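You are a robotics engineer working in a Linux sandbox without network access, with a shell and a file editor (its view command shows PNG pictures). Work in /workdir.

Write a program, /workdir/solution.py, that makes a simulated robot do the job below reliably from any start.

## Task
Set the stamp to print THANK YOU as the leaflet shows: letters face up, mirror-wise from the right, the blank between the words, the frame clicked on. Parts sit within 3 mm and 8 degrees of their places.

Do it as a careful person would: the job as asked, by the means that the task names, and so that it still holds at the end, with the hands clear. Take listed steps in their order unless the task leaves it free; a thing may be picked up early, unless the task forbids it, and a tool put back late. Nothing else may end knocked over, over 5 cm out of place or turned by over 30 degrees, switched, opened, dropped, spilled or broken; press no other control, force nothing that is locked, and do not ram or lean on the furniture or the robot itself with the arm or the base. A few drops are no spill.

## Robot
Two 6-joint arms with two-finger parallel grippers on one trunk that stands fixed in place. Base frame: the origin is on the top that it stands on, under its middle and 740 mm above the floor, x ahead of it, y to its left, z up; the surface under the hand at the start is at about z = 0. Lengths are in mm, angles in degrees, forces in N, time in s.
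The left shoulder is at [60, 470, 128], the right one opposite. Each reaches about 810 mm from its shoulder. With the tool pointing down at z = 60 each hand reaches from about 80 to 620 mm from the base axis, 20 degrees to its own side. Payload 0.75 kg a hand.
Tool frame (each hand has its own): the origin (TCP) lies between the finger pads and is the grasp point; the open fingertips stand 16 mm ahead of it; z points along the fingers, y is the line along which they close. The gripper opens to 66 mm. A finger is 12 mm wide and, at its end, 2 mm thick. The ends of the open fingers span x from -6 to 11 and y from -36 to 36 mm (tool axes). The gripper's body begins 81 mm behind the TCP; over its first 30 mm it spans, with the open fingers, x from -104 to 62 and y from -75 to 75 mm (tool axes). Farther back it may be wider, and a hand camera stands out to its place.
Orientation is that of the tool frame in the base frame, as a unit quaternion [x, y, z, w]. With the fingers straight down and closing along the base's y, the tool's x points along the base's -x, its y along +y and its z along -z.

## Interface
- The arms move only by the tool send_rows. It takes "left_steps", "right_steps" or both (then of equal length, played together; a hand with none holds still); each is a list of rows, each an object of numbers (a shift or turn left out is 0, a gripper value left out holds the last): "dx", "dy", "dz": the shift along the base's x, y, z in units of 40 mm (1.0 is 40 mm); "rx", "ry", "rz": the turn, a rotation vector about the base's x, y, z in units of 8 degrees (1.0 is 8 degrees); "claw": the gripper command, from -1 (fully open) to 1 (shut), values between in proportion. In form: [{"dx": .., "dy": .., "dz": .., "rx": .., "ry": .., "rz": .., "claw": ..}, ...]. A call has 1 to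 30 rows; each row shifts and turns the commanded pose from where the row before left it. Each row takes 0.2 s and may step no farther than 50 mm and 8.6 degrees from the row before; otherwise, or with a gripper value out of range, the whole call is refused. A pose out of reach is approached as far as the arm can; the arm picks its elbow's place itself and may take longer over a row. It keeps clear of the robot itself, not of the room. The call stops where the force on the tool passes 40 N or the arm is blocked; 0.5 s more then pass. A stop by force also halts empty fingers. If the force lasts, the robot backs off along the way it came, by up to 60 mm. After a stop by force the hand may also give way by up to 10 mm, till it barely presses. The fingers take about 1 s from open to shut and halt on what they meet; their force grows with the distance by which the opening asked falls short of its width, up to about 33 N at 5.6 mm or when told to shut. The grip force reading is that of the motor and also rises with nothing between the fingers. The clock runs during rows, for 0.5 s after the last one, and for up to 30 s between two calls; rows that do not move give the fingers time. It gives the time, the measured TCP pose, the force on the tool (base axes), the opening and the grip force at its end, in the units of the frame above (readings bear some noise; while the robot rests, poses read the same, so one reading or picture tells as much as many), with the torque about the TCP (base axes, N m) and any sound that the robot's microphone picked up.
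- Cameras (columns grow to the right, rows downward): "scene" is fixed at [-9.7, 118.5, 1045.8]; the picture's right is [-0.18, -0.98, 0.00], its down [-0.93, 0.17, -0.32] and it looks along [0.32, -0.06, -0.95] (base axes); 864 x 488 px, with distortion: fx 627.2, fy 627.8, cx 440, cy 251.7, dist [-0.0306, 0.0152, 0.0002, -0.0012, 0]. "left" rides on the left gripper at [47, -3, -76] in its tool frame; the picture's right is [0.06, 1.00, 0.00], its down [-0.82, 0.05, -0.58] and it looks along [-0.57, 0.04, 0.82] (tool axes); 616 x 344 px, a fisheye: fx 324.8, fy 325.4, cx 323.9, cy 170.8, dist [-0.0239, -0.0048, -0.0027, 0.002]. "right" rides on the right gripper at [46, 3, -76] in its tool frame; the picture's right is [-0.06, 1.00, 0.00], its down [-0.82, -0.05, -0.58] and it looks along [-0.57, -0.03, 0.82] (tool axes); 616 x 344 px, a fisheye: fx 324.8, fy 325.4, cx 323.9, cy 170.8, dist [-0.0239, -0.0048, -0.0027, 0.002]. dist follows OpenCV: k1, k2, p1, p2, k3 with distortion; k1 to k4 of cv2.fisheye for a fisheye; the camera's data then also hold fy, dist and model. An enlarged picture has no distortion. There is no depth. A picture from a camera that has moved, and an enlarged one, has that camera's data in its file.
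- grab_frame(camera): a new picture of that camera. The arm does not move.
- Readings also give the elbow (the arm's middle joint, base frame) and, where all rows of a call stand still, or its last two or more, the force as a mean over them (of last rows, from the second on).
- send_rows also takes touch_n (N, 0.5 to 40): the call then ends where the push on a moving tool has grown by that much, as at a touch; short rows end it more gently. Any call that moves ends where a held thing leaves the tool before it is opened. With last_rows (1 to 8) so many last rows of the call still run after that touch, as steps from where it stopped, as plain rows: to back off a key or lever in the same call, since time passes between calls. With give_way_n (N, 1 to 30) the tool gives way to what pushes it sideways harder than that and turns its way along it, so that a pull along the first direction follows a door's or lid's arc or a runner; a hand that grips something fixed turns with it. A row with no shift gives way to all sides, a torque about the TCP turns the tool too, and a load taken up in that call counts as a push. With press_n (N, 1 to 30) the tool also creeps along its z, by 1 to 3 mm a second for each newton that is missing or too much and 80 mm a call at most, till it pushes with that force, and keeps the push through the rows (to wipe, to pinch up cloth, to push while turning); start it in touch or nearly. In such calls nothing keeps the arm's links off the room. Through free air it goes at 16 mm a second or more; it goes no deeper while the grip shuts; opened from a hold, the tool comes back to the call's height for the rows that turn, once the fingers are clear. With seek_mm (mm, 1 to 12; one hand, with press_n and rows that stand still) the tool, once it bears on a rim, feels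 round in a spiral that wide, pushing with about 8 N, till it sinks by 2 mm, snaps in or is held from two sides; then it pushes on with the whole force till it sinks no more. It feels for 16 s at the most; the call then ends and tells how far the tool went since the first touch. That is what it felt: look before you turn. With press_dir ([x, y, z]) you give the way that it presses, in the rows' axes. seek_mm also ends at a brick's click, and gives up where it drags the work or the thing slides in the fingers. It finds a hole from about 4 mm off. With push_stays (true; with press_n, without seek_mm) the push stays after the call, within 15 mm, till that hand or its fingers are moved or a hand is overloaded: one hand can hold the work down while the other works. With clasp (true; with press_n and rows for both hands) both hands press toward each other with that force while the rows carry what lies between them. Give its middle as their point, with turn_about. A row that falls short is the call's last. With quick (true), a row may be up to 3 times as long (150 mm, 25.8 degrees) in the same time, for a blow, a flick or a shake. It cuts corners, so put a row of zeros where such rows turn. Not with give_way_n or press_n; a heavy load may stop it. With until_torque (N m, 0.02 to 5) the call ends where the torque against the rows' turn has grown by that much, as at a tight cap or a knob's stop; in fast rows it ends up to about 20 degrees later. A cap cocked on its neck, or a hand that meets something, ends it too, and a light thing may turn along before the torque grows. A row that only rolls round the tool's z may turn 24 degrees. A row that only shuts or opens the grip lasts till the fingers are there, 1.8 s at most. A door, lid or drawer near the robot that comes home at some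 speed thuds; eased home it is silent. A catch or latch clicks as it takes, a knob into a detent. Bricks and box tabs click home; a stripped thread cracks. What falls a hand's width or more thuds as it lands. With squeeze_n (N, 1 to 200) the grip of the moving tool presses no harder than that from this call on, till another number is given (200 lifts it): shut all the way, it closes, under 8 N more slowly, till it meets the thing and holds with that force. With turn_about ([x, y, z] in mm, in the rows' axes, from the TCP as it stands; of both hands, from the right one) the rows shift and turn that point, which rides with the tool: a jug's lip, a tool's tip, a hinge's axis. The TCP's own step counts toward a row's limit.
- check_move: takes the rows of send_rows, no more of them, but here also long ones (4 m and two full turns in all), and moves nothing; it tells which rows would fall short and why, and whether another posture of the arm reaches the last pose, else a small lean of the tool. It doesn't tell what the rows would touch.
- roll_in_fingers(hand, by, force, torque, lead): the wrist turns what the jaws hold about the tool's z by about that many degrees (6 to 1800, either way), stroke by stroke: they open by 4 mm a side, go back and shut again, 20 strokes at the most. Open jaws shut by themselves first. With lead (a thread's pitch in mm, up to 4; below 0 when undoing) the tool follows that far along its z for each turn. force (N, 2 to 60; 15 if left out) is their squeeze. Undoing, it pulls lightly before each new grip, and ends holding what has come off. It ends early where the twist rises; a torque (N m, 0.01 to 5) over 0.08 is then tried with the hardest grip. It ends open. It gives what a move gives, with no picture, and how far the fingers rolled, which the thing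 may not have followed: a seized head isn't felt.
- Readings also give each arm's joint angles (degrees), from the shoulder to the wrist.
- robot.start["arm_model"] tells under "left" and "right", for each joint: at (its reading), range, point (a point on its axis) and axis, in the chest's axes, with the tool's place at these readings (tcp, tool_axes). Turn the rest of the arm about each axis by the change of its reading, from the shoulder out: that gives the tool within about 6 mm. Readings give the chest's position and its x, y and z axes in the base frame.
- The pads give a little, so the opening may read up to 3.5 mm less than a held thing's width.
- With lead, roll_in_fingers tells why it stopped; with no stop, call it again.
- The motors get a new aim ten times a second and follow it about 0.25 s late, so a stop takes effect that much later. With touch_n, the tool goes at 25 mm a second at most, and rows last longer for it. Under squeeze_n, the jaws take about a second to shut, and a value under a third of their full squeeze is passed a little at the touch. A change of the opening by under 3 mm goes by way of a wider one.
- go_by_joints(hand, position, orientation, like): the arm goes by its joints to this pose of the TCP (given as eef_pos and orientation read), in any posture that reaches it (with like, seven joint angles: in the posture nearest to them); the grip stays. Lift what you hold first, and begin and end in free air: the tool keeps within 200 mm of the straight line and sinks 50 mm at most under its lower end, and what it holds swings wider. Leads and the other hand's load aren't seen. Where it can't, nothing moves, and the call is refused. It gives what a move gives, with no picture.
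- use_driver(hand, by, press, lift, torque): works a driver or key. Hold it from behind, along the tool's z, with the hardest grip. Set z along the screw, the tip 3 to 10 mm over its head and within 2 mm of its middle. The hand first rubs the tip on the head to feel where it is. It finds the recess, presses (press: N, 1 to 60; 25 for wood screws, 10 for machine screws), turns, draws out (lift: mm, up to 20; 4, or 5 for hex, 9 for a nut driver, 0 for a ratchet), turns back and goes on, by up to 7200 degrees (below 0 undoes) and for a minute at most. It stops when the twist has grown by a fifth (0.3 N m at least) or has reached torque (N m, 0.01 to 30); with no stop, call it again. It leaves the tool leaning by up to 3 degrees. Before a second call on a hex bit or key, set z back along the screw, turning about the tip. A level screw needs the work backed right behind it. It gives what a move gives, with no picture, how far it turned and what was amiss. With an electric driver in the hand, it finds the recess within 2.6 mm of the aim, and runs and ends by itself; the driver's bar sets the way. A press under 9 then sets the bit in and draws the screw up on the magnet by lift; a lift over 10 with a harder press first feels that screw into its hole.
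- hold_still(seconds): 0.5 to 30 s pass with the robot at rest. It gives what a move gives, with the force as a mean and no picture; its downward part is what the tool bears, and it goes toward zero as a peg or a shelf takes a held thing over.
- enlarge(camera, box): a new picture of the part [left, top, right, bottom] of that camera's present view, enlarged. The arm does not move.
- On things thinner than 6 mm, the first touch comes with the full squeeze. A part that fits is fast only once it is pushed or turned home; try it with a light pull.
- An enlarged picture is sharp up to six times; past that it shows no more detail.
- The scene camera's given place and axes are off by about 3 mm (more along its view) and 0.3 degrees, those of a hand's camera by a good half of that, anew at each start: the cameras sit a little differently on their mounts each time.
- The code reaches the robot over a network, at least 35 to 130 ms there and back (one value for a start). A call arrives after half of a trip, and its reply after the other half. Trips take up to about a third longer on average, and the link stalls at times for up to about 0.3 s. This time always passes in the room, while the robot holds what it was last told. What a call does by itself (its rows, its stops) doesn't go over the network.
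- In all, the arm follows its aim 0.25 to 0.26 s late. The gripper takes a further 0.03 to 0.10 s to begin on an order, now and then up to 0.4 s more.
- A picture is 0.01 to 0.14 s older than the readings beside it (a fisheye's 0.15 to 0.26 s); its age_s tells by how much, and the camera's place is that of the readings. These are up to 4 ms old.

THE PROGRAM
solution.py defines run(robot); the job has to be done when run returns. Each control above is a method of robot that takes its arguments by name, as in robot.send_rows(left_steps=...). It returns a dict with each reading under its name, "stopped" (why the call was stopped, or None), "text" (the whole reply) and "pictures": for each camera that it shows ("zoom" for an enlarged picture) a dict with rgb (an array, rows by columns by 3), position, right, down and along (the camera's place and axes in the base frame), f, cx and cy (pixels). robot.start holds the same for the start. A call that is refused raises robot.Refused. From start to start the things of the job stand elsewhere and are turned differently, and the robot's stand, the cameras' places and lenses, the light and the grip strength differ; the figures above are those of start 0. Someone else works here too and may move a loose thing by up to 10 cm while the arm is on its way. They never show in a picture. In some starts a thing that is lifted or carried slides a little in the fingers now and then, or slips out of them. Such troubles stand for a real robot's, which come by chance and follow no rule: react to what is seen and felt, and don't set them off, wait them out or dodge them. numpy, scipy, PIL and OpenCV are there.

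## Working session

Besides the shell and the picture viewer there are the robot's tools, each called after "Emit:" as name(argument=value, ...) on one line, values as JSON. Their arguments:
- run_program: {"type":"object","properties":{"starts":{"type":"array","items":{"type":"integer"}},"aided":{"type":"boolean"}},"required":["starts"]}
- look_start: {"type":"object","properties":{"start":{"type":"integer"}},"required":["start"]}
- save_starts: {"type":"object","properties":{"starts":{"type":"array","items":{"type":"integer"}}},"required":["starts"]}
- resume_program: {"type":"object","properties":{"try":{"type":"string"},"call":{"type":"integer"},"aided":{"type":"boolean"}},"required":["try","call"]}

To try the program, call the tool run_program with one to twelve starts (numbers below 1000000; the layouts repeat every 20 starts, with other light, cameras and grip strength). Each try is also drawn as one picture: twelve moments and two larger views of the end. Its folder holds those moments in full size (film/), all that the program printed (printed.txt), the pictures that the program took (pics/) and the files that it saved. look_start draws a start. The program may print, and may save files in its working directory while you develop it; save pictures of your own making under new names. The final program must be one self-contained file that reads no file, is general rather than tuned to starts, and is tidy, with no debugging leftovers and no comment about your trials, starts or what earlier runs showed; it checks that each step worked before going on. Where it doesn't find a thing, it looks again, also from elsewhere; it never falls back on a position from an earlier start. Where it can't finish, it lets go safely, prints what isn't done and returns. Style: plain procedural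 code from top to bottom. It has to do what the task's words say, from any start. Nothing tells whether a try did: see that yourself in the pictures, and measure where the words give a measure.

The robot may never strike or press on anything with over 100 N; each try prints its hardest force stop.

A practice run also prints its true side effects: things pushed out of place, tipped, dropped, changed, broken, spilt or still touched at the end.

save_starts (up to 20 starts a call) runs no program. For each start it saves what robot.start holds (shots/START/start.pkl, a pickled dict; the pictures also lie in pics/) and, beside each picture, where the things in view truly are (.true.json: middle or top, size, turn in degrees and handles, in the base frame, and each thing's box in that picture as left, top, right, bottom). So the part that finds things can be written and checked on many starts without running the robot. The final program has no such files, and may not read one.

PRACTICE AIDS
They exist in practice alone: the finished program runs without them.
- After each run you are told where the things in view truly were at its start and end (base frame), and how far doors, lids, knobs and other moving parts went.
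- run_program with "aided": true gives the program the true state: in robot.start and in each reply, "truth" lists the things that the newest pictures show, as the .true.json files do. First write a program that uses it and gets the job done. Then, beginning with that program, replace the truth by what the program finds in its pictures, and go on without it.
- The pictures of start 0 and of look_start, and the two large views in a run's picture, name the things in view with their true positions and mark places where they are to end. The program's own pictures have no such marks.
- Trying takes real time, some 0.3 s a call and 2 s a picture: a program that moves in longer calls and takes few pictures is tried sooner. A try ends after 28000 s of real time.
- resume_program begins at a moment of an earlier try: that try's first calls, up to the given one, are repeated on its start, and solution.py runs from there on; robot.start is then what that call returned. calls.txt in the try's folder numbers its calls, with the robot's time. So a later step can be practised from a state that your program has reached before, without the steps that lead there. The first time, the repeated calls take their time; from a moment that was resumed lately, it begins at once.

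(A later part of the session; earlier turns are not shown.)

```bash
cd /workdir; cat dev/src/40_motion.py dev/src/45_plan.py
```

```text
# ---------------------------------------------------------------- moving the arms
# The joints trail their command by a sag plus or minus a slack, and their readings are off by
# a bias. Sag and slack are learnt from the readings, the bias from the hand camera.

JOINTS = [0, 1, 3, 4, 5, 6]
DOWN = np.diag([-1., 1, -1])
FULL_OPENING = 66.0
WRIST_TO_TOOL = 199.7
LONGEST_STRETCH = 597.0
CARRY_HEIGHT = 66.0
WINDUP = .45


class Mishap(Exception):
    """A move was stopped, or a thing is not where it should be."""


def make_arm(start, hand):
    model = start["arm_model"][hand]
    at, limits, points, axes = (np.array(model[key], float)[JOINTS] for key in ("at", "range", "point", "axis"))
    chest = pose(start["chest position"], Rotation.from_matrix(np.transpose(start["chest axes"])).as_matrix())
    tool = pose(model["tcp"], Rotation.from_matrix(np.transpose(model["tool_axes"])).as_matrix())
    arm = Record(hand=hand, side=1 if hand == "left" else -1, at=at, limits=limits,
                 points=apply(chest, points), axes=axes / norm(axes, axis=1, keepdims=True) @ chest[:3, :3].T,
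                 tool=chest @ tool, bias=np.zeros(6), doubt=None, approaches=0,
                 sag=np.array([0, -.9, -.5, 0, -.1, 0]), slack=np.array([.3, .65, .45, .1, .15, .2]),
                 load=None, held=None, grip=None)
    take_reading(arm, start)
    arm.mount = arm.given_mount = inv(forward(arm, arm.joints)[0]) @ make_view(start["pictures"][hand]).camera
    return arm


def joint_lines(arm, joints):
    """The tool's pose at these joint angles, a point on each joint's axis, and the axes."""
    T, points, axes = np.eye(4), [], []
    for point, axis, change in zip(arm.points, arm.axes, joints - arm.at):
        points.append(apply(T, point))
        axes.append(T[:3, :3] @ axis)
        rotation = turn(axis * change)
        T = T @ pose(point - rotation @ point, rotation)
    return T @ arm.tool, np.array(points), np.array(axes)


def forward(arm, joints):
    """The tool's pose at these joint angles, and its change per degree of each joint."""
    T, points, axes = joint_lines(arm, joints)
    return T, np.c_[np.radians(np.cross(axes, T[:3, 3] - points)), axes].T


def arm_solids(arm):
    """Convex solids that enclose the arm's foot, links and hand."""
    T, points, _ = joint_lines(arm, arm.joints)
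    ball = np.vstack([corners((-1, -1, -1), (1, 1, 1)) / np.sqrt(3), np.eye(3), -np.eye(3)])
    foot, shoulder, elbow = points[1] * [1, 1, 0], points[1], points[2]
    links = (foot, shoulder, 65), (shoulder, elbow, 38), (elbow, (2 * elbow + wrist(T)) / 3, 58), (elbow, wrist(T), 38)
    hand = np.vstack([apply(T, hand_points(66)[:, :3]), wrist(T) + 45 * ball])
    return [np.vstack([a + radius * ball, b + radius * ball]) for a, b, radius in links] + [hand]


def inverse(arm, T, joints):
    for _ in range(25):
        now, slopes = forward(arm, joints)
        step = np.linalg.solve(slopes, difference(T, now))
        joints = joints + step * min(1, 25 / (abs(step).max() + 1e-9))
        if abs(step).max() < .01:
            break
    return joints


def wrist(T):
    return T[:3, 3] - WRIST_TO_TOOL * T[:3, 2]


def stretch(arm, T):
    return norm(wrist(T) - arm.points[1])


def elbow_room(arm, joints):
    """How much farther the elbow may swing out sideways, toward what the cameras don't show."""
    return 70 - arm.side * (joint_lines(arm, joints)[1][2] - arm.points[1])[1]


def posture(arm, T, margin=0):
    """The true joint angles that hold the tool at T with the elbow up, or None."""
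    if stretch(arm, T) > LONGEST_STRETCH + .01:
        return None
    out = wrist(T) - arm.points[1]
    joints = np.array([-arm.side * np.degrees(np.arctan2(out[1], out[0])), 30, 60, 0, 90, 0])
    joints[5] = -arm.side * heading(inv(forward(arm, joints)[0]) @ T)
    joints = (inverse(arm, T, joints) + 180) % 360 - 180
    inside = (abs(joints - arm.bias - arm.limits.mean(1)) < np.ptp(arm.limits, axis=1) / 2 - margin).all()
    inside &= elbow_room(arm, joints) > 2 * margin
    return joints if inside and norm(difference(T, forward(arm, joints)[0])) < .1 else None


def take_reading(arm, reply):
    """The joint angles are rounded more coarsely than the tool's place, which refines them."""
    joints = np.array(reply[arm.hand + "_joint angles"])[JOINTS]
    T, slopes = forward(arm, joints)
    arm.joints = joints + np.linalg.pinv(slopes[:3]) @ (reply[arm.hand + "_eef_pos"] - T[:3, 3])
    arm.opening = reply[arm.hand + "_gripper_width"]


def tool_pose(arm):
    return forward(arm, arm.joints + arm.bias)[0]


def go_aside(job, arm, spot):
    """Go out of the scene camera's view by an absolute order, which makes the commanded pose known."""
    quaternion = Rotation.from_matrix(spot[:3, :3]).as_quat()
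    take_reading(arm, job.robot.go_by_joints(hand=arm.hand, position=spot[:3, 3].tolist(), orientation=quaternion.tolist(),
                                             like=np.insert(arm.joints, 2, 0).tolist()))
    arm.command = spot


def home(arm):
    return pose(arm.points[1] + [220, 20 * arm.side, 130], DOWN)


def second_home(arm):
    """A pose in which the arm uncovers what it hides from the scene camera at home."""
    return pose(arm.points[1] + [150, -240 * arm.side, 130], turn(-60 * arm.side * EZ) @ DOWN)


def send(job, arm, aims, opening=None, rest=0, **options):
    """Command these poses one after the other, then rest for some rows."""
    rows = []
    for aim in aims:
        step = difference(aim, arm.command)
        count = int(max(norm(step[:3]) / 49, norm(step[3:]) / 8.4)) + 1
        rows += [step / count / [40, 40, 40, 8, 8, 8]] * count
        arm.command = aim
    rows = [dict(zip(("dx", "dy", "dz", "rx", "ry", "rz"), map(float, row))) for row in rows + [np.zeros(6)] * rest]
    if opening is not None:
        rows[0]["claw"] = float(1 - 2 * opening / FULL_OPENING)
    for first in range(0, len(rows), 30):
        reply = job.robot.send_rows(**{arm.hand + "_steps": rows[first:first + 30]}, **options)
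        take_reading(arm, reply)
        job.clicked |= job.row_checked and "snap" in reply["text"]
        if reply["stopped"]:
            arm.command = forward(arm, arm.joints)[0]
            raise Mishap(reply["stopped"])


def follow(job, arm, path, steady=False, **options):
    """Lead the joints through these true angles; in a steady move they keep the lead that they have."""
    joints, aims = arm.joints, []
    lead = inverse(arm, arm.command, joints) - joints
    for target in np.subtract(path, arm.bias):
        moving = abs(target - joints) > .02
        if not steady:
            lead = np.where(moving, arm.sag + np.sign(target - joints) * arm.slack, lead)
        joints = np.where(moving, target, joints)
        aims.append(forward(arm, joints + lead)[0])
    send(job, arm, aims, **options)


def within_reach(arm, T):
    out = wrist(T) - arm.points[1]
    return pose(out * min(0, LONGEST_STRETCH / norm(out) - 1)) @ T


def line(arm, joints, goal, stride):
    """Joint angles along the straight way from a posture to a pose nearby."""
    start, path = forward(arm, joints)[0], []
    step = difference(goal, start)
    count = int(max(norm(step[:3]) / stride, norm(step[3:]) / 6)) + 1
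    for share in np.arange(1, count + 1) / count:
        joints = inverse(arm, within_reach(arm, moved(start, step * share)), joints)
        path.append(joints)
    return path


def glide(job, arm, goal, stride=20, **options):
    follow(job, arm, line(arm, arm.joints + arm.bias, goal, stride), **options)


def approach(job, arm, goal, back, route=(), **options):
    """Come to a pose from a shift back, each joint moving one way to the end so that its slack is taken up.

    Learns by how much the joints fall short, and gives the distance that is left.
    """
    route = list(route) or line(arm, arm.joints + arm.bias, pose(back) @ goal, 20)
    path = line(arm, route[-1], goal, 5)
    way = np.where(path[-1] - route[-1] > -.03, 1, -1)
    windups = np.outer(np.r_[1, np.linspace(1, 0, len(path)), 0], WINDUP * way)
    follow(job, arm, route[:-1] + list(route[-1:] * 2 + path - windups), rest=1, **options)
    arm.approaches += 1
    short = np.clip(path[-1] - arm.bias - arm.joints, -.9, .9) * max(.4, 1 / arm.approaches)
    arm.sag = arm.sag + .8 * short
    arm.slack = np.clip(arm.slack + .2 * way * short, .05, 1.2)
    return norm(difference(goal, tool_pose(arm))[:3])


def go_on(job, arm, shift):
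    """Carry an approach further."""
    glide(job, arm, pose(shift) @ tool_pose(arm), stride=4, steady=True, rest=1)


def sweep(arm, start, goal):
    """Joint angles between two postures: the tool goes straight and turns as the joints do."""
    a, b = forward(arm, start)[0], forward(arm, goal)[0]
    turns = [forward(arm, start + (goal - start) * share)[0] for share in np.linspace(0, 1, 5)]
    turning = sum(norm(difference(x, y)[3:]) for x, y in zip(turns, turns[1:]))
    count = int(max(norm(b[:3, 3] - a[:3, 3]) / 38, turning / 7.5)) + 1
    path = []
    for share in np.arange(1, count + 1) / count:
        joints = start + (goal - start) * share
        T = pose(a[:3, 3] + (b[:3, 3] - a[:3, 3]) * share, forward(arm, joints)[0][:3, :3])
        path.append(inverse(arm, within_reach(arm, T), joints))
    return path


def climb(arm, joints, pull):
    """Joint angles from a posture up to the carrying height, and then some way toward the open table."""
    T = forward(arm, joints)[0]
    lowest = apply(T, hand_points(30)[:, :3])[:, 2].min()
    if arm.load:
        lowest = min(lowest, apply(T @ arm.held, corners_of(arm.load.name))[:, 2].min())
    path = [joints]
    if lowest < CARRY_HEIGHT - 3:
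        T = raised(T, CARRY_HEIGHT - lowest)
        path += line(arm, joints, T, 26)
    if pull:
        toward = np.r_[(260, 200 * arm.side) - T[:2, 3], 0]
        path += line(arm, path[-1], pose(toward * min(1, pull / norm(toward))) @ T, 38)
    return path


def route_to(job, arm, goal):
    """Joint angles to a pose by way of the carrying height, turning where there is room; the other arm makes way."""
    if job.busy not in (None, arm):
        park(job, job.busy)
    job.busy, arm.approaches, end = arm, 0, posture(arm, within_reach(arm, goal))
    if end is None:
        raise Mishap("a pose is out of reach")
    walls, routes = obstacles(job, arm.load), []
    for pull in (0, 60, 120, 200):
        out, back = climb(arm, arm.joints + arm.bias, pull), climb(arm, end, pull)
        across = sweep(arm, out[-1], back[-1])
        gap = min(min(clearance(walls, forward(arm, joints)[0], 40), elbow_room(arm, joints)) for joints in across)
        routes.append((gap, out[1:] + across + back[-2::-1]))
        if gap > 6:
            break
    return max(routes, key=lambda route: route[0])[1]


def travel(job, arm, goal, back=None, **options):
    """Go to a pose far off; with a shift back, end with an approach from there."""
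    if back is None:
        follow(job, arm, route_to(job, arm, goal), rest=1, **options)
    else:
        approach(job, arm, goal, back, route_to(job, arm, pose(back) @ goal), **options)


def park(job, arm):
    follow(job, arm, route_to(job, arm, home(arm)), opening=None if arm.load else FULL_OPENING)
    go_aside(job, arm, home(arm))
    job.busy = None
    if arm.load:
        arm.load.pose = tool_pose(arm) @ arm.held


def hand_view(job, arm, points, margin=15):
    """An enlarged picture of the hand camera around these points, with the fingers masked."""
    lens = job.robot.start["pictures"][arm.hand]
    local = apply(inv(tool_pose(arm) @ arm.mount), points)
    aside = norm(local[:, :2], axis=1, keepdims=True) + 1e-9
    pixels = lens["f"] * np.arctan2(aside, local[:, 2:]) * local[:, :2] / aside + [lens["cx"], lens["cy"]]
    size = np.array(lens["rgb"].shape[1::-1])
    side = np.clip(np.ptp(pixels, axis=0).max() + 2 * margin * lens["f"] / np.median(local[:, 2]), 110, size[1])
    low = np.clip((pixels.min(0) + pixels.max(0) - side) / 2, 0, size - side)
    box = [int(value) for value in (*low, *(low + side))]
    view = make_view(job.robot.enlarge(camera=arm.hand, box=box)["pictures"]["zoom"])
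    arm.joints = inverse(arm, view.camera @ inv(arm.given_mount), arm.joints)
    view.camera = tool_pose(arm) @ arm.mount
    for side in (1, -1):
        inner = arm.opening / 2 + 1
        finger = np.vstack([corners((-2.5, inner, 16), (9.5, inner + 3, 16)),
                            corners((-19, inner + 2, -60), (28, inner + 30, -60))]) * [1, side, 1]
        outline = cv2.convexHull(project(view, apply(tool_pose(arm), finger)).astype(np.int32))
        cv2.fillConvexPoly(view.masked, outline, 1)
    return view


def calibrate_mount(job, arm):
    """Find where the hand camera truly sits from how it sees the open fingers."""
    part = fingers_shape(arm.opening)
    view, tool = hand_view(job, arm, apply(tool_pose(arm), part.edges[:, :3])), tool_pose(arm)
    view.masked[:] = 0
    guesses = [pose(depth * view.camera[:3, 2]) @ tool for depth in (-8, -4, 0, 4, 8)]
    found = locate(view, part, guesses, 4, (4, 4, 4, .05, .05, .05))
    if found.score > .5:
        arm.mount = inv(found.pose) @ view.camera


def learn_bias(arm, seen, known, spread):
    """Update the joints' bias from a part seen at one pose and known to be at another.

    Gives the part's pose as seen with the new bias.
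    """
    tool, slopes = forward(arm, arm.joints + arm.bias)
    if arm.doubt is None:
        arm.doubt = inv(slopes) @ np.diag(np.square([4, 4, 4, 3, 3, 3])) @ inv(slopes).T + .4 * np.eye(6)
    slopes[:3] += np.radians(np.cross(slopes[3:].T, seen[:3, 3] - tool[:3, 3])).T
    arm.doubt = arm.doubt + np.diag(np.square([.1, .15, .15, .3, .3, .3]))
    gain = arm.doubt @ slopes.T @ inv(slopes @ arm.doubt @ slopes.T + np.diag(np.square(spread)))
    arm.bias = arm.bias + gain @ difference(known, seen)
    arm.doubt = arm.doubt - gain @ slopes @ arm.doubt
    return tool_pose(arm) @ inv(tool) @ seen


# ---------------------------------------------------------------- choosing grips and places

WORK_AREA = (40, -410), (520, 410)
LOOK_BACK = pose((5, 0, -60))


def grid(step, area=WORK_AREA):
    axes = [np.linspace(a, b, 2 * int(np.ceil((b - a) / step)) + 1)[1::2] for a, b in zip(*area)]
    return np.array([(x, y, 0) for x, y in product(*axes)])


def board_margin(job, points):
    """How far inside the board's outline the points lie."""
    return (BOARD_BOX[1][:2] - abs(apply(inv(job.board), points)[..., :2])).min(-1)


def surface(job, point):
    return BOARD_HEIGHT if board_margin(job, point) > 0 else 0.


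def lying_on(height, T, points=BLOCK_CORNERS):
    """The pose, lowered or lifted till the lowest of its points is at this height."""
    return raised(T, height - apply(T, points)[:, 2].min())


def known_parts(job, ignored=None):
    """The shapes and poses of the things that have been found."""
    things = [thing for thing in job.blocks + [job.frame] if thing is not None and thing is not ignored]
    parts = [(holder_shape(job.seated), job.holder), (leaflet_shape(), job.leaflet)]
    return [part for part in parts if part[1] is not None] + [(shape_of(thing.name), thing.pose) for thing in things]


def obstacles(job, ignored=None, floor=True):
    """Boxes to keep out of. Beside the work area, nothing has been looked at, so the hands stay high there."""
    boxes = [(T, *box) for part, T in known_parts(job, ignored) + [(board_shape(), job.board)] for box in part.boxes]
    boxes += [(np.eye(4), (-45, -45, 0), (45, 45, 90)), (np.eye(4), (-25, -25, 0), (25, 25, 900))]
    if job.leaflet is None:
        boxes.append((pose(WORK_AREA[1][0] * EX), (0, -400, 0), (300, 400, 280)))
    else:
        boxes.append((job.leaflet, (-216, 20, -60), (216, 311, 6)))
    for arm in job.arms:
        foot = pose(arm.points[1] * [1, 1, 0])
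        boxes += [(foot, (-60, -60, 0), (60, 60, 165)), (foot, (-85, -85, 0), (85, 85, 20))]
        side = max([WORK_AREA[1][1]] + [arm.side * block.pose[1, 3] + 30 for block in job.blocks])
        boxes.append((pose((350, arm.side * (side + 200), 0)), (-160, -200, 0), (250, 200, 52)))
        boxes.append((foot @ pose((0, 240 * arm.side, 0)), (-900, -100, 0), (900, 100, 900)))
    if floor:
        boxes += [(np.eye(4), (-900, -900, -500), (900, 900, 0)), (job.board, *BOARD_BOX)]
    poses, lows, highs = (np.array(column, float) for column in zip(*boxes))
    return Record(into=inv(poses), middles=(lows + highs) / 2, halves=(highs - lows) / 2, efforts={},
                  failures=job.failures)


def distances(walls, points):
    local = points @ walls.into[:, :3, :3].transpose(0, 2, 1) + (walls.into[:, :3, 3] - walls.middles)[:, None]
    outside = np.maximum(abs(local) - walls.halves[:, None], 0)
    return np.sqrt(np.einsum("knj,knj->kn", outside, outside).min(0))


def clearance(walls, T, opening):
    points = hand_points(opening)
    return (distances(walls, apply(T, points[:, :3])) - points[:, 3]).min()


@cache
def block_grips():
    """Poses of the tool on a block. Only those that close along its y leave room for its neighbours."""
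    grips = []
    for yaw, pitch, back in product((0, 90, 180, 270), range(-180, 180, 6), (0, 4)):
        across = yaw % 180 == 90
        cos, sin = np.cos(np.radians(pitch)), np.sin(np.radians(pitch))
        height = 14 + 7.5 * cos if across else 21.7 + 1.8 * sin ** 2
        if across or abs(pitch) <= 96:
            tool = pose(height * EZ, turn(yaw * EZ) @ turn(pitch * EY) @ DOWN) @ pose((-3, 0, -10.5 - back))
            grips.append(Record(pose=tool, opening=26, width=14, sink=0, inserts=not across and abs(pitch) <= 24,
                                cost=2 * back + .3 * np.clip(pitch, 0, 24)))
    return grips


@cache
def frame_grips():
    """Poses of the tool across the frame, or on one rail. On flat ground the fingers sink till they touch that."""
    spots = [(x, 0) for x in (0, -25, 25, -50, 50, -80, 80)] + list(product((0, -45, 45), (-14.25, 14.25)))
    return [Record(pose=pose((x, y, -depth), turn(yaw * EZ) @ turn(pitch * EY) @ DOWN) @ pose((-3, 0, -16)),
                   opening=21 if y else 54, width=11 if y else 39, sink=(7.5 - depth) * .7,
                   inserts=not y and abs(x) < 60, cost=.4 * abs(x) + 2 * abs(y) + abs(pitch) + 4 * (7.5 - depth))
            for (x, y), yaw, pitch, depth in product(spots, (0, 180), (0, -12, 12, -22), (7.5, 4))]


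def grips_of(name):
    return frame_grips() if name == "frame" else block_grips()


def at_carrying_height(T):
    return raised(T, max(0, CARRY_HEIGHT + 30 - T[2, 3]))


def strain(arm, T):
    """The cost of leaning the tool and of stretching the arm."""
    lean, reach = np.degrees(np.arccos(np.clip(-T[2, 2], -1, 1))), stretch(arm, at_carrying_height(T))
    if lean > 46 or reach > LONGEST_STRETCH - 5:
        return np.inf
    return lean / 3 + max(0, lean - 30) + .7 * max(0, reach - 550)


def hindrance(walls, arm, T, opening):
    """The cost of coming near other things with the tool at T or on its way there, and of earlier failures there."""
    key = arm.hand, opening, T.round(2).tobytes()
    if key not in walls.efforts:
        gap = min(clearance(walls, way, opening) for way in (T, T @ pose(-20 * EZ), T @ LOOK_BACK, raised(T, 30)))
        ways = T, at_carrying_height(T), within_reach(arm, T @ LOOK_BACK)
        possible = gap > .5 and all(posture(arm, way, 8) is not None for way in ways)
        failures = sum(np.exp(-norm(difference(T, other)) / 25) for hand, other in walls.failures if hand == arm.hand)
        walls.efforts[key] = 30 / gap + 25 * failures if possible else np.inf
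    return walls.efforts[key]


def cheapest(walls, options):
    """The best of the options (cost, arm, opening, tool poses, anything), with its whole cost; or None."""
    rough = [cost + sum(strain(arm, T) for T in poses) for cost, arm, _, poses, _ in options]
    lowest, best = np.inf, None
    for number in np.argsort(rough):
        cost = rough[number]
        if cost >= lowest:
            break
        _, arm, opening, poses, detail = options[number]
        for T in poses:
            cost += hindrance(walls, arm, T, opening) if cost < lowest else 0
        if cost < lowest:
            lowest, best = cost, Record(cost=cost, arm=arm, poses=poses, detail=detail)
    return best


def holds(job, thing, T, test=lambda grip: True):
    return [(arm, grip) for arm, grip in product(job.arms, grips_of(thing.name))
            if test(grip) and (T[2, :3] @ grip.pose[:3, 2]) < -.69 and strain(arm, T @ grip.pose) < np.inf]


def plan_insertion(job, walls, thing, T, seats):
    """The best way to take a thing that lies at T straight to one of its seats in the holder."""
    above = pose(4 * EZ) if thing.name == "frame" else np.eye(4)
    return cheapest(walls, [(grip.cost, arm, grip.opening, (T @ grip.pose, job.holder @ above @ goal @ grip.pose),
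                             Record(grip=grip, seat=goal))
                            for arm, grip in holds(job, thing, T, lambda grip: grip.inserts) for goal in seats])


def free_poses(job, thing, tilts):
    """Poses in which a thing could rest on clear and level ground."""
    walls, points = obstacles(job, thing, floor=False), corners_of(thing.name)
    outline, centring = shape_of(thing.name).edges[::12, :3], pose(-points.mean(0))
    places = grid(35, ((130, -260), (440, 260)))
    room = distances(walls, places + 20 * EZ)
    order = np.argsort(norm((places - [270, 0, 0]) * [.06, .12, 0], axis=1) - np.minimum(room, 75))
    chosen, poses = [], []
    for place in places[order]:
        if len(chosen) < 7 and all(norm(place - other) > 60 for other in chosen):
            fitting = []
            for tilt, yaw in product(tilts, range(0, 360, 30)):
                T = lying_on(surface(job, place), pose(place) @ spin(yaw * EZ) @ spin(tilt) @ centring, points)
                margins = board_margin(job, apply(T, outline))
                if (margins.min() > 10 or margins.max() < -14) and distances(walls, apply(T, outline)).min() > 14:
                    fitting.append(T)
            poses += fitting
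            chosen += [place] * bool(fitting)
    return poses


def release_pose(thing, rest, held):
    """The tool's pose for setting a thing down; a block is left tipped, to right itself, where that saves lean."""
    tool, points = rest @ inv(held), corners_of(thing.name)
    lean = np.degrees(np.arctan2(tool[2, 0], -tool[2, 2]))
    tip = np.sign(lean) * np.clip(abs(lean) - 32, 0, 16)
    middle = pose(apply(rest, points.mean(0)))
    tool = middle @ spin(-tip * tool[:3, 1]) @ inv(middle) @ tool
    tips = corners((-3, -10, 18), (9, 10, 18))
    return lying_on(apply(rest, points)[:, 2].min(), tool, np.vstack([apply(held, points), tips])), abs(tip)


def plan_transfer(job, walls, thing, targets):
    """The best way to set a thing down in one of the targets (cost of going on from there, pose)."""
    options = []
    for arm, grip in holds(job, thing, thing.pose):
        for cost, rest in targets:
            if rest[2, :3] @ grip.pose[:3, 2] < -.46:
                tool, tip = release_pose(thing, rest, inv(grip.pose))
                options.append((cost + tip + grip.cost, arm, grip.opening, (thing.pose @ grip.pose, tool),
                                Record(grip=grip, seat=None, rest=rest)))
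    return cheapest(walls, options)


def plan_move(job, thing, seats):
    """Straight to the seat if that is easy; else by way of a free place, standing or, failing that, lying."""
    walls = obstacles(job, thing)
    direct = plan_insertion(job, walls, thing, thing.pose, seats)
    if direct and direct.cost < 65:
        return direct
    onward = [(plan_insertion(job, walls, thing, T, seats), T) for T in free_poses(job, thing, RESTING_TILTS[:1])]
    targets = [(25 + plan.cost if seats else 0, T) for plan, T in onward if plan or not seats]
    plans = [plan for plan in (direct, plan_transfer(job, walls, thing, targets)) if plan]
    if plans or thing.name == "frame":
        return min(plans, key=lambda plan: plan.cost, default=None)
    targets = []
    for T in free_poses(job, thing, RESTING_TILTS[1:5])[::5]:
        righting = holds(job, thing, T, lambda grip: grip.pose[2, 2] < -.5)
        plan = cheapest(walls, [(0, arm, grip.opening, (T @ grip.pose,), None) for arm, grip in righting])
        targets += [(plan.cost, T)] if plan else []
    return plan_transfer(job, walls, thing, targets)


def plan_look(job, point, distance, arms, facing=EZ, along=None):
    """A pose from which a hand camera sees a point, if it can be from the side that faces a direction."""
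    options = []
    for arm, yaw, pitch in product(arms, range(0, 360, 30), (-42, -28, -14, 0, 14)):
        T = pose(point, turn(yaw * EZ) @ turn(pitch * EY) @ DOWN) @ pose((.36 * distance - 20, 0, -distance))
        cost = 2 * max(0, angle((T @ arm.mount)[:3, 3] - point, facing) - 45) + 15 * (arm is not job.busy)
        cost += .05 * norm(difference(T, tool_pose(arm))[3:])
        if along is not None:
            cost += 30 * abs(T[:3, 1] @ along)
        options.append((cost, arm, FULL_OPENING, (T,), None))
    return cheapest(obstacles(job), options)
```

```bash
cd /workdir; cat dev/src/50_survey.py
```

```text
# ---------------------------------------------------------------- finding the things

LEAFLET_AREA = (400, -300), (700, 300)
BLOCK_COUNT = len(WORD) + len(SPARES)


def headings(place, rest, yaws):
    return [pose(place) @ spin(yaw * EZ) @ rest for yaw in yaws]


def turned(T, yaws):
    return [moved(T, np.r_[0, 0, 0, yaw * EZ]) for yaw in yaws]


def middle_of(T):
    return apply(T, BLOCK_MIDDLE)


def resting_poses(place):
    """The ways in which a block can rest on a place, leaving out those that look alike."""
    return [T for tilt, stop in ((0 * EX, 180), (90 * EY, 360), (101 * EX, 360))
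            for T in headings(place, lying_on(0, spin(tilt) @ pose(-BLOCK_MIDDLE)), range(0, stop, 15))]


def any_poses(middle):
    """Poses of a block, turned every way about its middle."""
    tilts = [(0, 0), (180, 0)] + list(product(range(26, 180, 32), range(0, 180, 45))) + [(90, 0)]
    return [T for tilt, roll in tilts
            for T in headings(middle, spin(tilt * EY) @ spin(roll * EZ) @ pose(-BLOCK_MIDDLE), range(0, 360, 20))]


def contrasts(view, part, T):
    """From -1 to 1 for each pair of points across a large part's border: how well their colours suit it; 0 if unseen."""
    inside, outside = apply(T, part.border.inside), apply(T, part.border.outside)
    levels = np.log(sample(view.image, project(view, [inside, outside])) + 10) @ part.border.tone
    seen, eye = in_sight(view, inside) & in_sight(view, outside), apply(inv(T), view.camera[:3, 3])
    seen &= ~hidden(part, part.border.inside, eye) & ~hidden(part, part.border.outside, eye)
    return np.tanh((levels[0] - levels[1] - part.border.least) / .15) * seen


def stands_out(view, part, T):
    return contrasts(view, part, T).mean()


def search(view, part, rest, detail, places, yaws=range(0, 360, 5)):
    """The best fit of a large part that rests near any of the places."""
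    def best(hits, count):
        return [T for _, T in sorted(hits, key=lambda hit: -hit[0] - .2 * stands_out(view, part, hit[1]))[:count]]

    hits = [hit for place in places for hit in slide_search(view, part, headings(place, rest, yaws), 65, detail)[:4]]
    for count, spacing, zoom in ((50, 1.5, 1), (16, .7, 2)):
        hits = [hit for T in best(hits, count) for hit in
                slide_search(view, part, turned(T, spacing * np.arange(-2, 3)), 8 / zoom / detail, zoom * detail)[:1]]
    fits = [fit(view, part, T, RESTING, 1.2 / detail) for T in best(hits, 8)]
    return max(fits, key=lambda found: merit(found) + .5 * stands_out(view, part, found.pose),
               default=Record(pose=rest, score=0, share=0, evidence=0))


def refine(view, part, T, reach, slack=FREE, yaws=(0,)):
    """Fit a large part near a pose, from several heights and once more from the best fit."""
    guesses = [raised(guess, height) for guess in turned(T, yaws) for height in (-reach / 2, 0, reach / 2)]
    found = locate(view, part, guesses, reach, slack, 5, 1, min(1.6, 12 / reach))
    rolled = [found.pose @ spin(roll * EX) for roll in (-2.5, 0, 2.5)]
    return max([found] + [fit(view, part, start, slack) for start in rolled], key=merit)


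def true_ends(view, part, found, slack=FREE):
    """The holder also fits when it is slid along by whole pockets; its ends and letters tell where it truly is."""
    def support(rival):
        return rival.evidence + 4 * np.maximum(contrasts(view, part, rival.pose), 0).sum()

    rivals = [fit(view, part, found.pose @ pose(count * PITCH * EX), (2, 2, 2, 1, 1, 1), .8) for count in range(-4, 5)]
    best = max(rivals, key=support)
    return found if best is rivals[4] else fit(view, part, best.pose, slack)


def is_wooden(view, T):
    red, green, blue = sample(view.image, project(view, apply(T, corners((-4, -4, 5), (4, 4, 22))))[None])[0].mean(0)
    return red > 1.05 * green and red > 1.12 * blue


def gap_in_view(view, A, B):
    """How far apart two blocks seem in a picture, in mm."""
    return norm(project(view, middle_of(A)) - project(view, middle_of(B))) / pixels_per_mm(view, middle_of(A))


def worth(found):
    """Of two fits of a block, the one that explains more of the picture is the likelier."""
    return merit(found) + .003 * (found.evidence - 30)


def polish(view, part, T, slack):
    """Fit a block; where its height is free, from several depths along the line of sight."""
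    sight = middle_of(T) - view.camera[:3, 3]
    starts = [pose(share * sight) @ T for share in ((0,) if slack is RESTING else (0, -.05, .05))]
    return max((fit(view, part, start, slack) for start in starts), key=worth)


def identify(view, starts, slack):
    """Fit a block from some guesses and read its letter."""
    readings = []
    for found in sorted((fit(view, block_shape(None), T, slack, 2) for T in starts), key=worth)[-3:]:
        name, T, clarity = read_letter(view, found.pose)
        plain = None
        if clarity < .3 or name == "blank":
            plain = polish(view, block_shape("blank"), found.pose, slack)
            found = max(polish(view, block_shape(None), found.pose, slack), plain, key=worth)
            name, T, clarity = read_letter(view, found.pose)
        if clarity >= .3 and name != "blank":
            found = polish(view, block_shape(name), T, slack)
            name, T, clarity = read_letter(view, found.pose)
        if name == "blank" and found is not plain:
            clarity *= .3
        score = worth(found) + .12 * clarity * (name != "blank") + .04 * T[2, 2]
        readings.append(Record(pose=T, name=name, clarity=clarity, score=score, share=found.share, checked=False))
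    return max(readings, key=lambda block: block.score)


def find_blocks(view, guesses, reach, slack, least=.68):
    """The blocks near these groups of guessed poses that fit with at least some score."""
    hits = [hit for group in guesses for hit in slide_search(view, block_shape(None), group, reach, 1.1, 2)]
    heaps, blocks = [], []
    for score, T in sorted((hit for hit in hits if hit[0] > .2), key=lambda hit: -hit[0])[:800]:
        heap = next((heap for heap in heaps if gap_in_view(view, heap[0], T) < 10), None)
        if heap is not None:
            heap.append(T)
        elif score > .26 and is_wooden(view, T) and in_sight(view, apply(T, BLOCK_CORNERS)).mean() > .25:
            heaps.append([T])
    for heap in heaps:
        if all(gap_in_view(view, block.pose, heap[0]) > 14 for block in blocks if block.score > .8):
            standing = [T for T in heap[5:] if T[2, 2] > .9]
            blocks.append(identify(view, heap[:5] + standing[:2], slack))
    return distinct(view, [block for block in blocks if block.score > least and is_wooden(view, block.pose)])


def distinct(view, blocks):
    kept = []
    for block in sorted(blocks, key=lambda block: -block.score * (1 + block.share)):
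        if all(gap_in_view(view, other.pose, block.pose) > 12 for other in kept):
            kept.append(block)
    return kept


def hide_behind_parts(job, view):
    """Leave out of a block's fit what the larger things and the seated letters cover."""
    view.covers = [(part, T) for part, T in known_parts(job) if all(T is not block.pose for block in job.blocks)]


def along_sight(view, point, rise):
    """The shift along the line of sight by which a point rises so much."""
    ray = point - view.camera[:3, 3]
    return pose(rise * ray / ray[2])


def beside(T, point):
    """How far a point lies beside the holder's body or the frame, at this pose."""
    return norm(np.maximum(abs(apply(inv(T), point)[:2]) - (104, 20), 0))


def blocks_in(job, view, thorough):
    """All loose blocks in a picture; a thorough search also takes in those that lie on the holder or the frame."""
    hide_behind_parts(job, view)
    places = np.array([place + surface(job, place) * EZ for place in grid(60)])
    pixels, edge = project(view, places), 35 * np.array([[pixels_per_mm(view, place)] for place in places])
    shown = ((pixels > -edge) & (pixels < view.masked.shape[::-1] + edge)).all(1) & (edge[:, 0] < 300)
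    blocks = find_blocks(view, [resting_poses(place) for place in places[shown]], 33, RESTING)
    for block in blocks:
        middle = middle_of(block.pose)
        gap = apply(block.pose, BLOCK_CORNERS)[:, 2].min() - surface(job, middle)
        block.pose = along_sight(view, middle, -gap) @ block.pose
    for T in (job.holder, job.frame and job.frame.pose):
        if T is not None:
            blocks = [block for block in blocks if beside(T, middle_of(block.pose)) > 2]
            tops = apply(T, [(x, 0, 12) for x in (-80, -27, 27, 80)])
            tops = tops[in_sight(view, tops + 20 * EZ) & thorough]
            blocks += find_blocks(view, [any_poses(top) for top in tops], 30, LOOSE)
    return unseated(job, view, blocks)


def unseated(job, view, blocks):
    return [block for block in blocks
            if all(gap_in_view(view, job.holder @ seat(name), block.pose) > 9 for name in job.seated)]


def nearer_way_round(T, other):
    return min(T, T @ spin(180 * EZ), key=lambda way: norm(difference(way, other)[3:]))


def note_block(job, block):
    """Enter a block in the list, in place of what was known of it."""
    for old in list(job.blocks):
        near = norm(middle_of(old.pose) - middle_of(block.pose)) < 13
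        if near and old.clarity > block.clarity and angle(old.pose[:3, 2], block.pose[:3, 2]) < 25:
            block.name, block.clarity, block.pose = old.name, old.clarity, nearer_way_round(block.pose, old.pose)
        if near or (old.name == block.name and block.clarity > .8):
            job.blocks = [other for other in job.blocks if other is not old]
    job.blocks.append(block)


def scene_view(job, low, high):
    """An enlarged part of the scene camera's picture, with the arms masked."""
    size = np.array(job.scene.masked.shape[::-1])
    box = [int(value) for value in (*np.clip(low, 0, size - 40), *np.clip(high, 40, size))]
    view = make_view(job.robot.enlarge(camera="scene", box=box)["pictures"]["zoom"])
    view.camera = job.levelling @ view.camera
    return masking(view, [solid for arm in job.arms for solid in arm_solids(arm)])


def scene_closeup(job, part, T):
    pixels = project(job.scene, apply(T, part.edges[:, :3]))
    return scene_view(job, pixels.min(0) - 20, pixels.max(0) + 20)


def scene_tiles(job):
    """Enlarged pictures that cover the work area."""
    places = grid(30)
    places = places[in_sight(job.scene, places)]
    pixels, scale = project(job.scene, places), pixels_per_mm(job.scene, places.mean(0))
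    size = np.array(job.scene.masked.shape[::-1]) * max(scale / 2.1, 1 / 6)
    overlap = 40 * scale
    low, high = pixels.min(0) - overlap / 2, pixels.max(0) + overlap / 2
    counts = np.maximum(np.ceil((high - low - overlap) / (size - overlap)), 1).astype(int)
    for corner in product(*map(np.linspace, low, high - size, counts)):
        if (abs(pixels - corner - size / 2) < size / 2 - overlap / 2).all(1).any():
            yield scene_view(job, corner, corner + size)


def level_scene(job):
    """Find the board, and correct the scene camera's pose so that the board lies flat on the table."""
    whole, part = scene_view(job, (0, 0), job.scene.masked.shape[::-1]), board_shape()
    T = search(whole, part, pose(BOARD_HEIGHT * EZ), .15, grid(110), range(0, 180, 4)).pose
    T = max((T @ pose(x * EX) for x in sorted(range(-300, 301, 5), key=abs)), key=lambda T: stands_out(whole, part, T))
    view = scene_closeup(job, part, T)
    starts = [T @ pose((x, y, 0)) for x, y in product((-12, 0, 12), (-5, 0, 5))]
    found = max((fit(view, part, start, (8, 8, 8, .3, .3, 1), 5) for start in starts), key=merit)
    job.board = pose((*found.pose[:2, 3], BOARD_HEIGHT), turn(heading(found.pose) * EZ))
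    if found.score > .5:
        job.levelling = job.board @ inv(found.pose)


def find_leaflet(job, view):
    found = search(view, leaflet_shape(), spin(60 * EX), .15, grid(110, LEAFLET_AREA), range(-130, -49, 4))
    if merit(found) + .3 * stands_out(view, leaflet_shape(), found.pose) > .57:
        job.leaflet = found.pose


def settled(job, view, T, underside):
    """The pose, moved along the line of sight till the part rests on the ground or the battens, if they are near."""
    gap = min(point[2] - surface(job, point) for point in apply(T, underside))
    on_battens = (abs(abs(apply(inv(job.board), T[:3, 3])[:2]) - (0, 45)) < (40, 30)).all()
    if on_battens and underside is FRAME_CORNERS:
        gap -= BATTEN_HEIGHT
    return along_sight(view, T[:3, 3], -gap) @ T if abs(gap) < 10 else T


def find_large(job, view, part, heights, places, closeup, known):
    """The holder or the frame, looked for first where it was: its pose, or None."""
    for height in [None] * (known is not None) + heights:
        rough = known if height is None else search(view, part, pose(height * EZ), .3, places).pose
        close = closeup(part, rough)
        close.covers = [(frame_shape(), job.frame.pose)] if job.frame else []
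        found = true_ends(close, part, refine(close, part, rough, 12, yaws=(-2, 0, 2)))
        if height is None and found.score > .75 and found.share > .25:
            return found.pose
        if merit(found) > max(.68, .8 - .5 * stands_out(close, part, found.pose)):
            return found.pose
    return None


def frame_missing(job):
    return job.frame is None and "frame" not in job.seated


def find_frame_and_holder(job, view, places, closeup):
    """Look for whichever of the two is missing."""
    if frame_missing(job):
        T = find_large(job, view, frame_shape(), [20, 50], places, closeup, job.last_frame)
        job.frame = None if T is None else Record(name="frame", pose=settled(job, view, T, FRAME_CORNERS))
    if job.holder is None:
        T = find_large(job, view, holder_shape(job.seated), [HOLDER_HEIGHT + 7], places, closeup, job.last_holder)
        job.holder = None if T is None else settled(job, view, T, HOLDER_UNDERSIDE)


def survey(job, thorough):
    """Find the things with the scene camera, and list the places to look at with the hands, the likeliest first."""
    whole = scene_view(job, (0, 0), job.scene.masked.shape[::-1])
    if job.leaflet is None:
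        find_leaflet(job, whole)
    find_frame_and_holder(job, whole, grid(110), lambda part, T: scene_closeup(job, part, T))
    if len(job.seated) < len(WORD) and (job.holder is not None or not job.seated):
        blocks = [block for view in scene_tiles(job) for block in blocks_in(job, view, thorough)]
        for block in distinct(job.scene, blocks)[::-1]:
            if block.clarity > .8 or all(gap_in_view(whole, block.pose, T) > 8 for T in job.phantoms):
                note_block(job, block)
    places = grid(150)
    spots = places[:, None] + grid(30, ((-75, -75), (75, 75)))
    hide_behind_parts(job, whole)
    open_to_view = in_sight(whole, spots.reshape(-1, 3)).reshape(spots.shape[:2])
    promise = 400 * open_to_view.mean(1) if job.last_seen is None else norm(places - job.last_seen, axis=1)
    job.unsearched = list(places[np.argsort(promise)])
```

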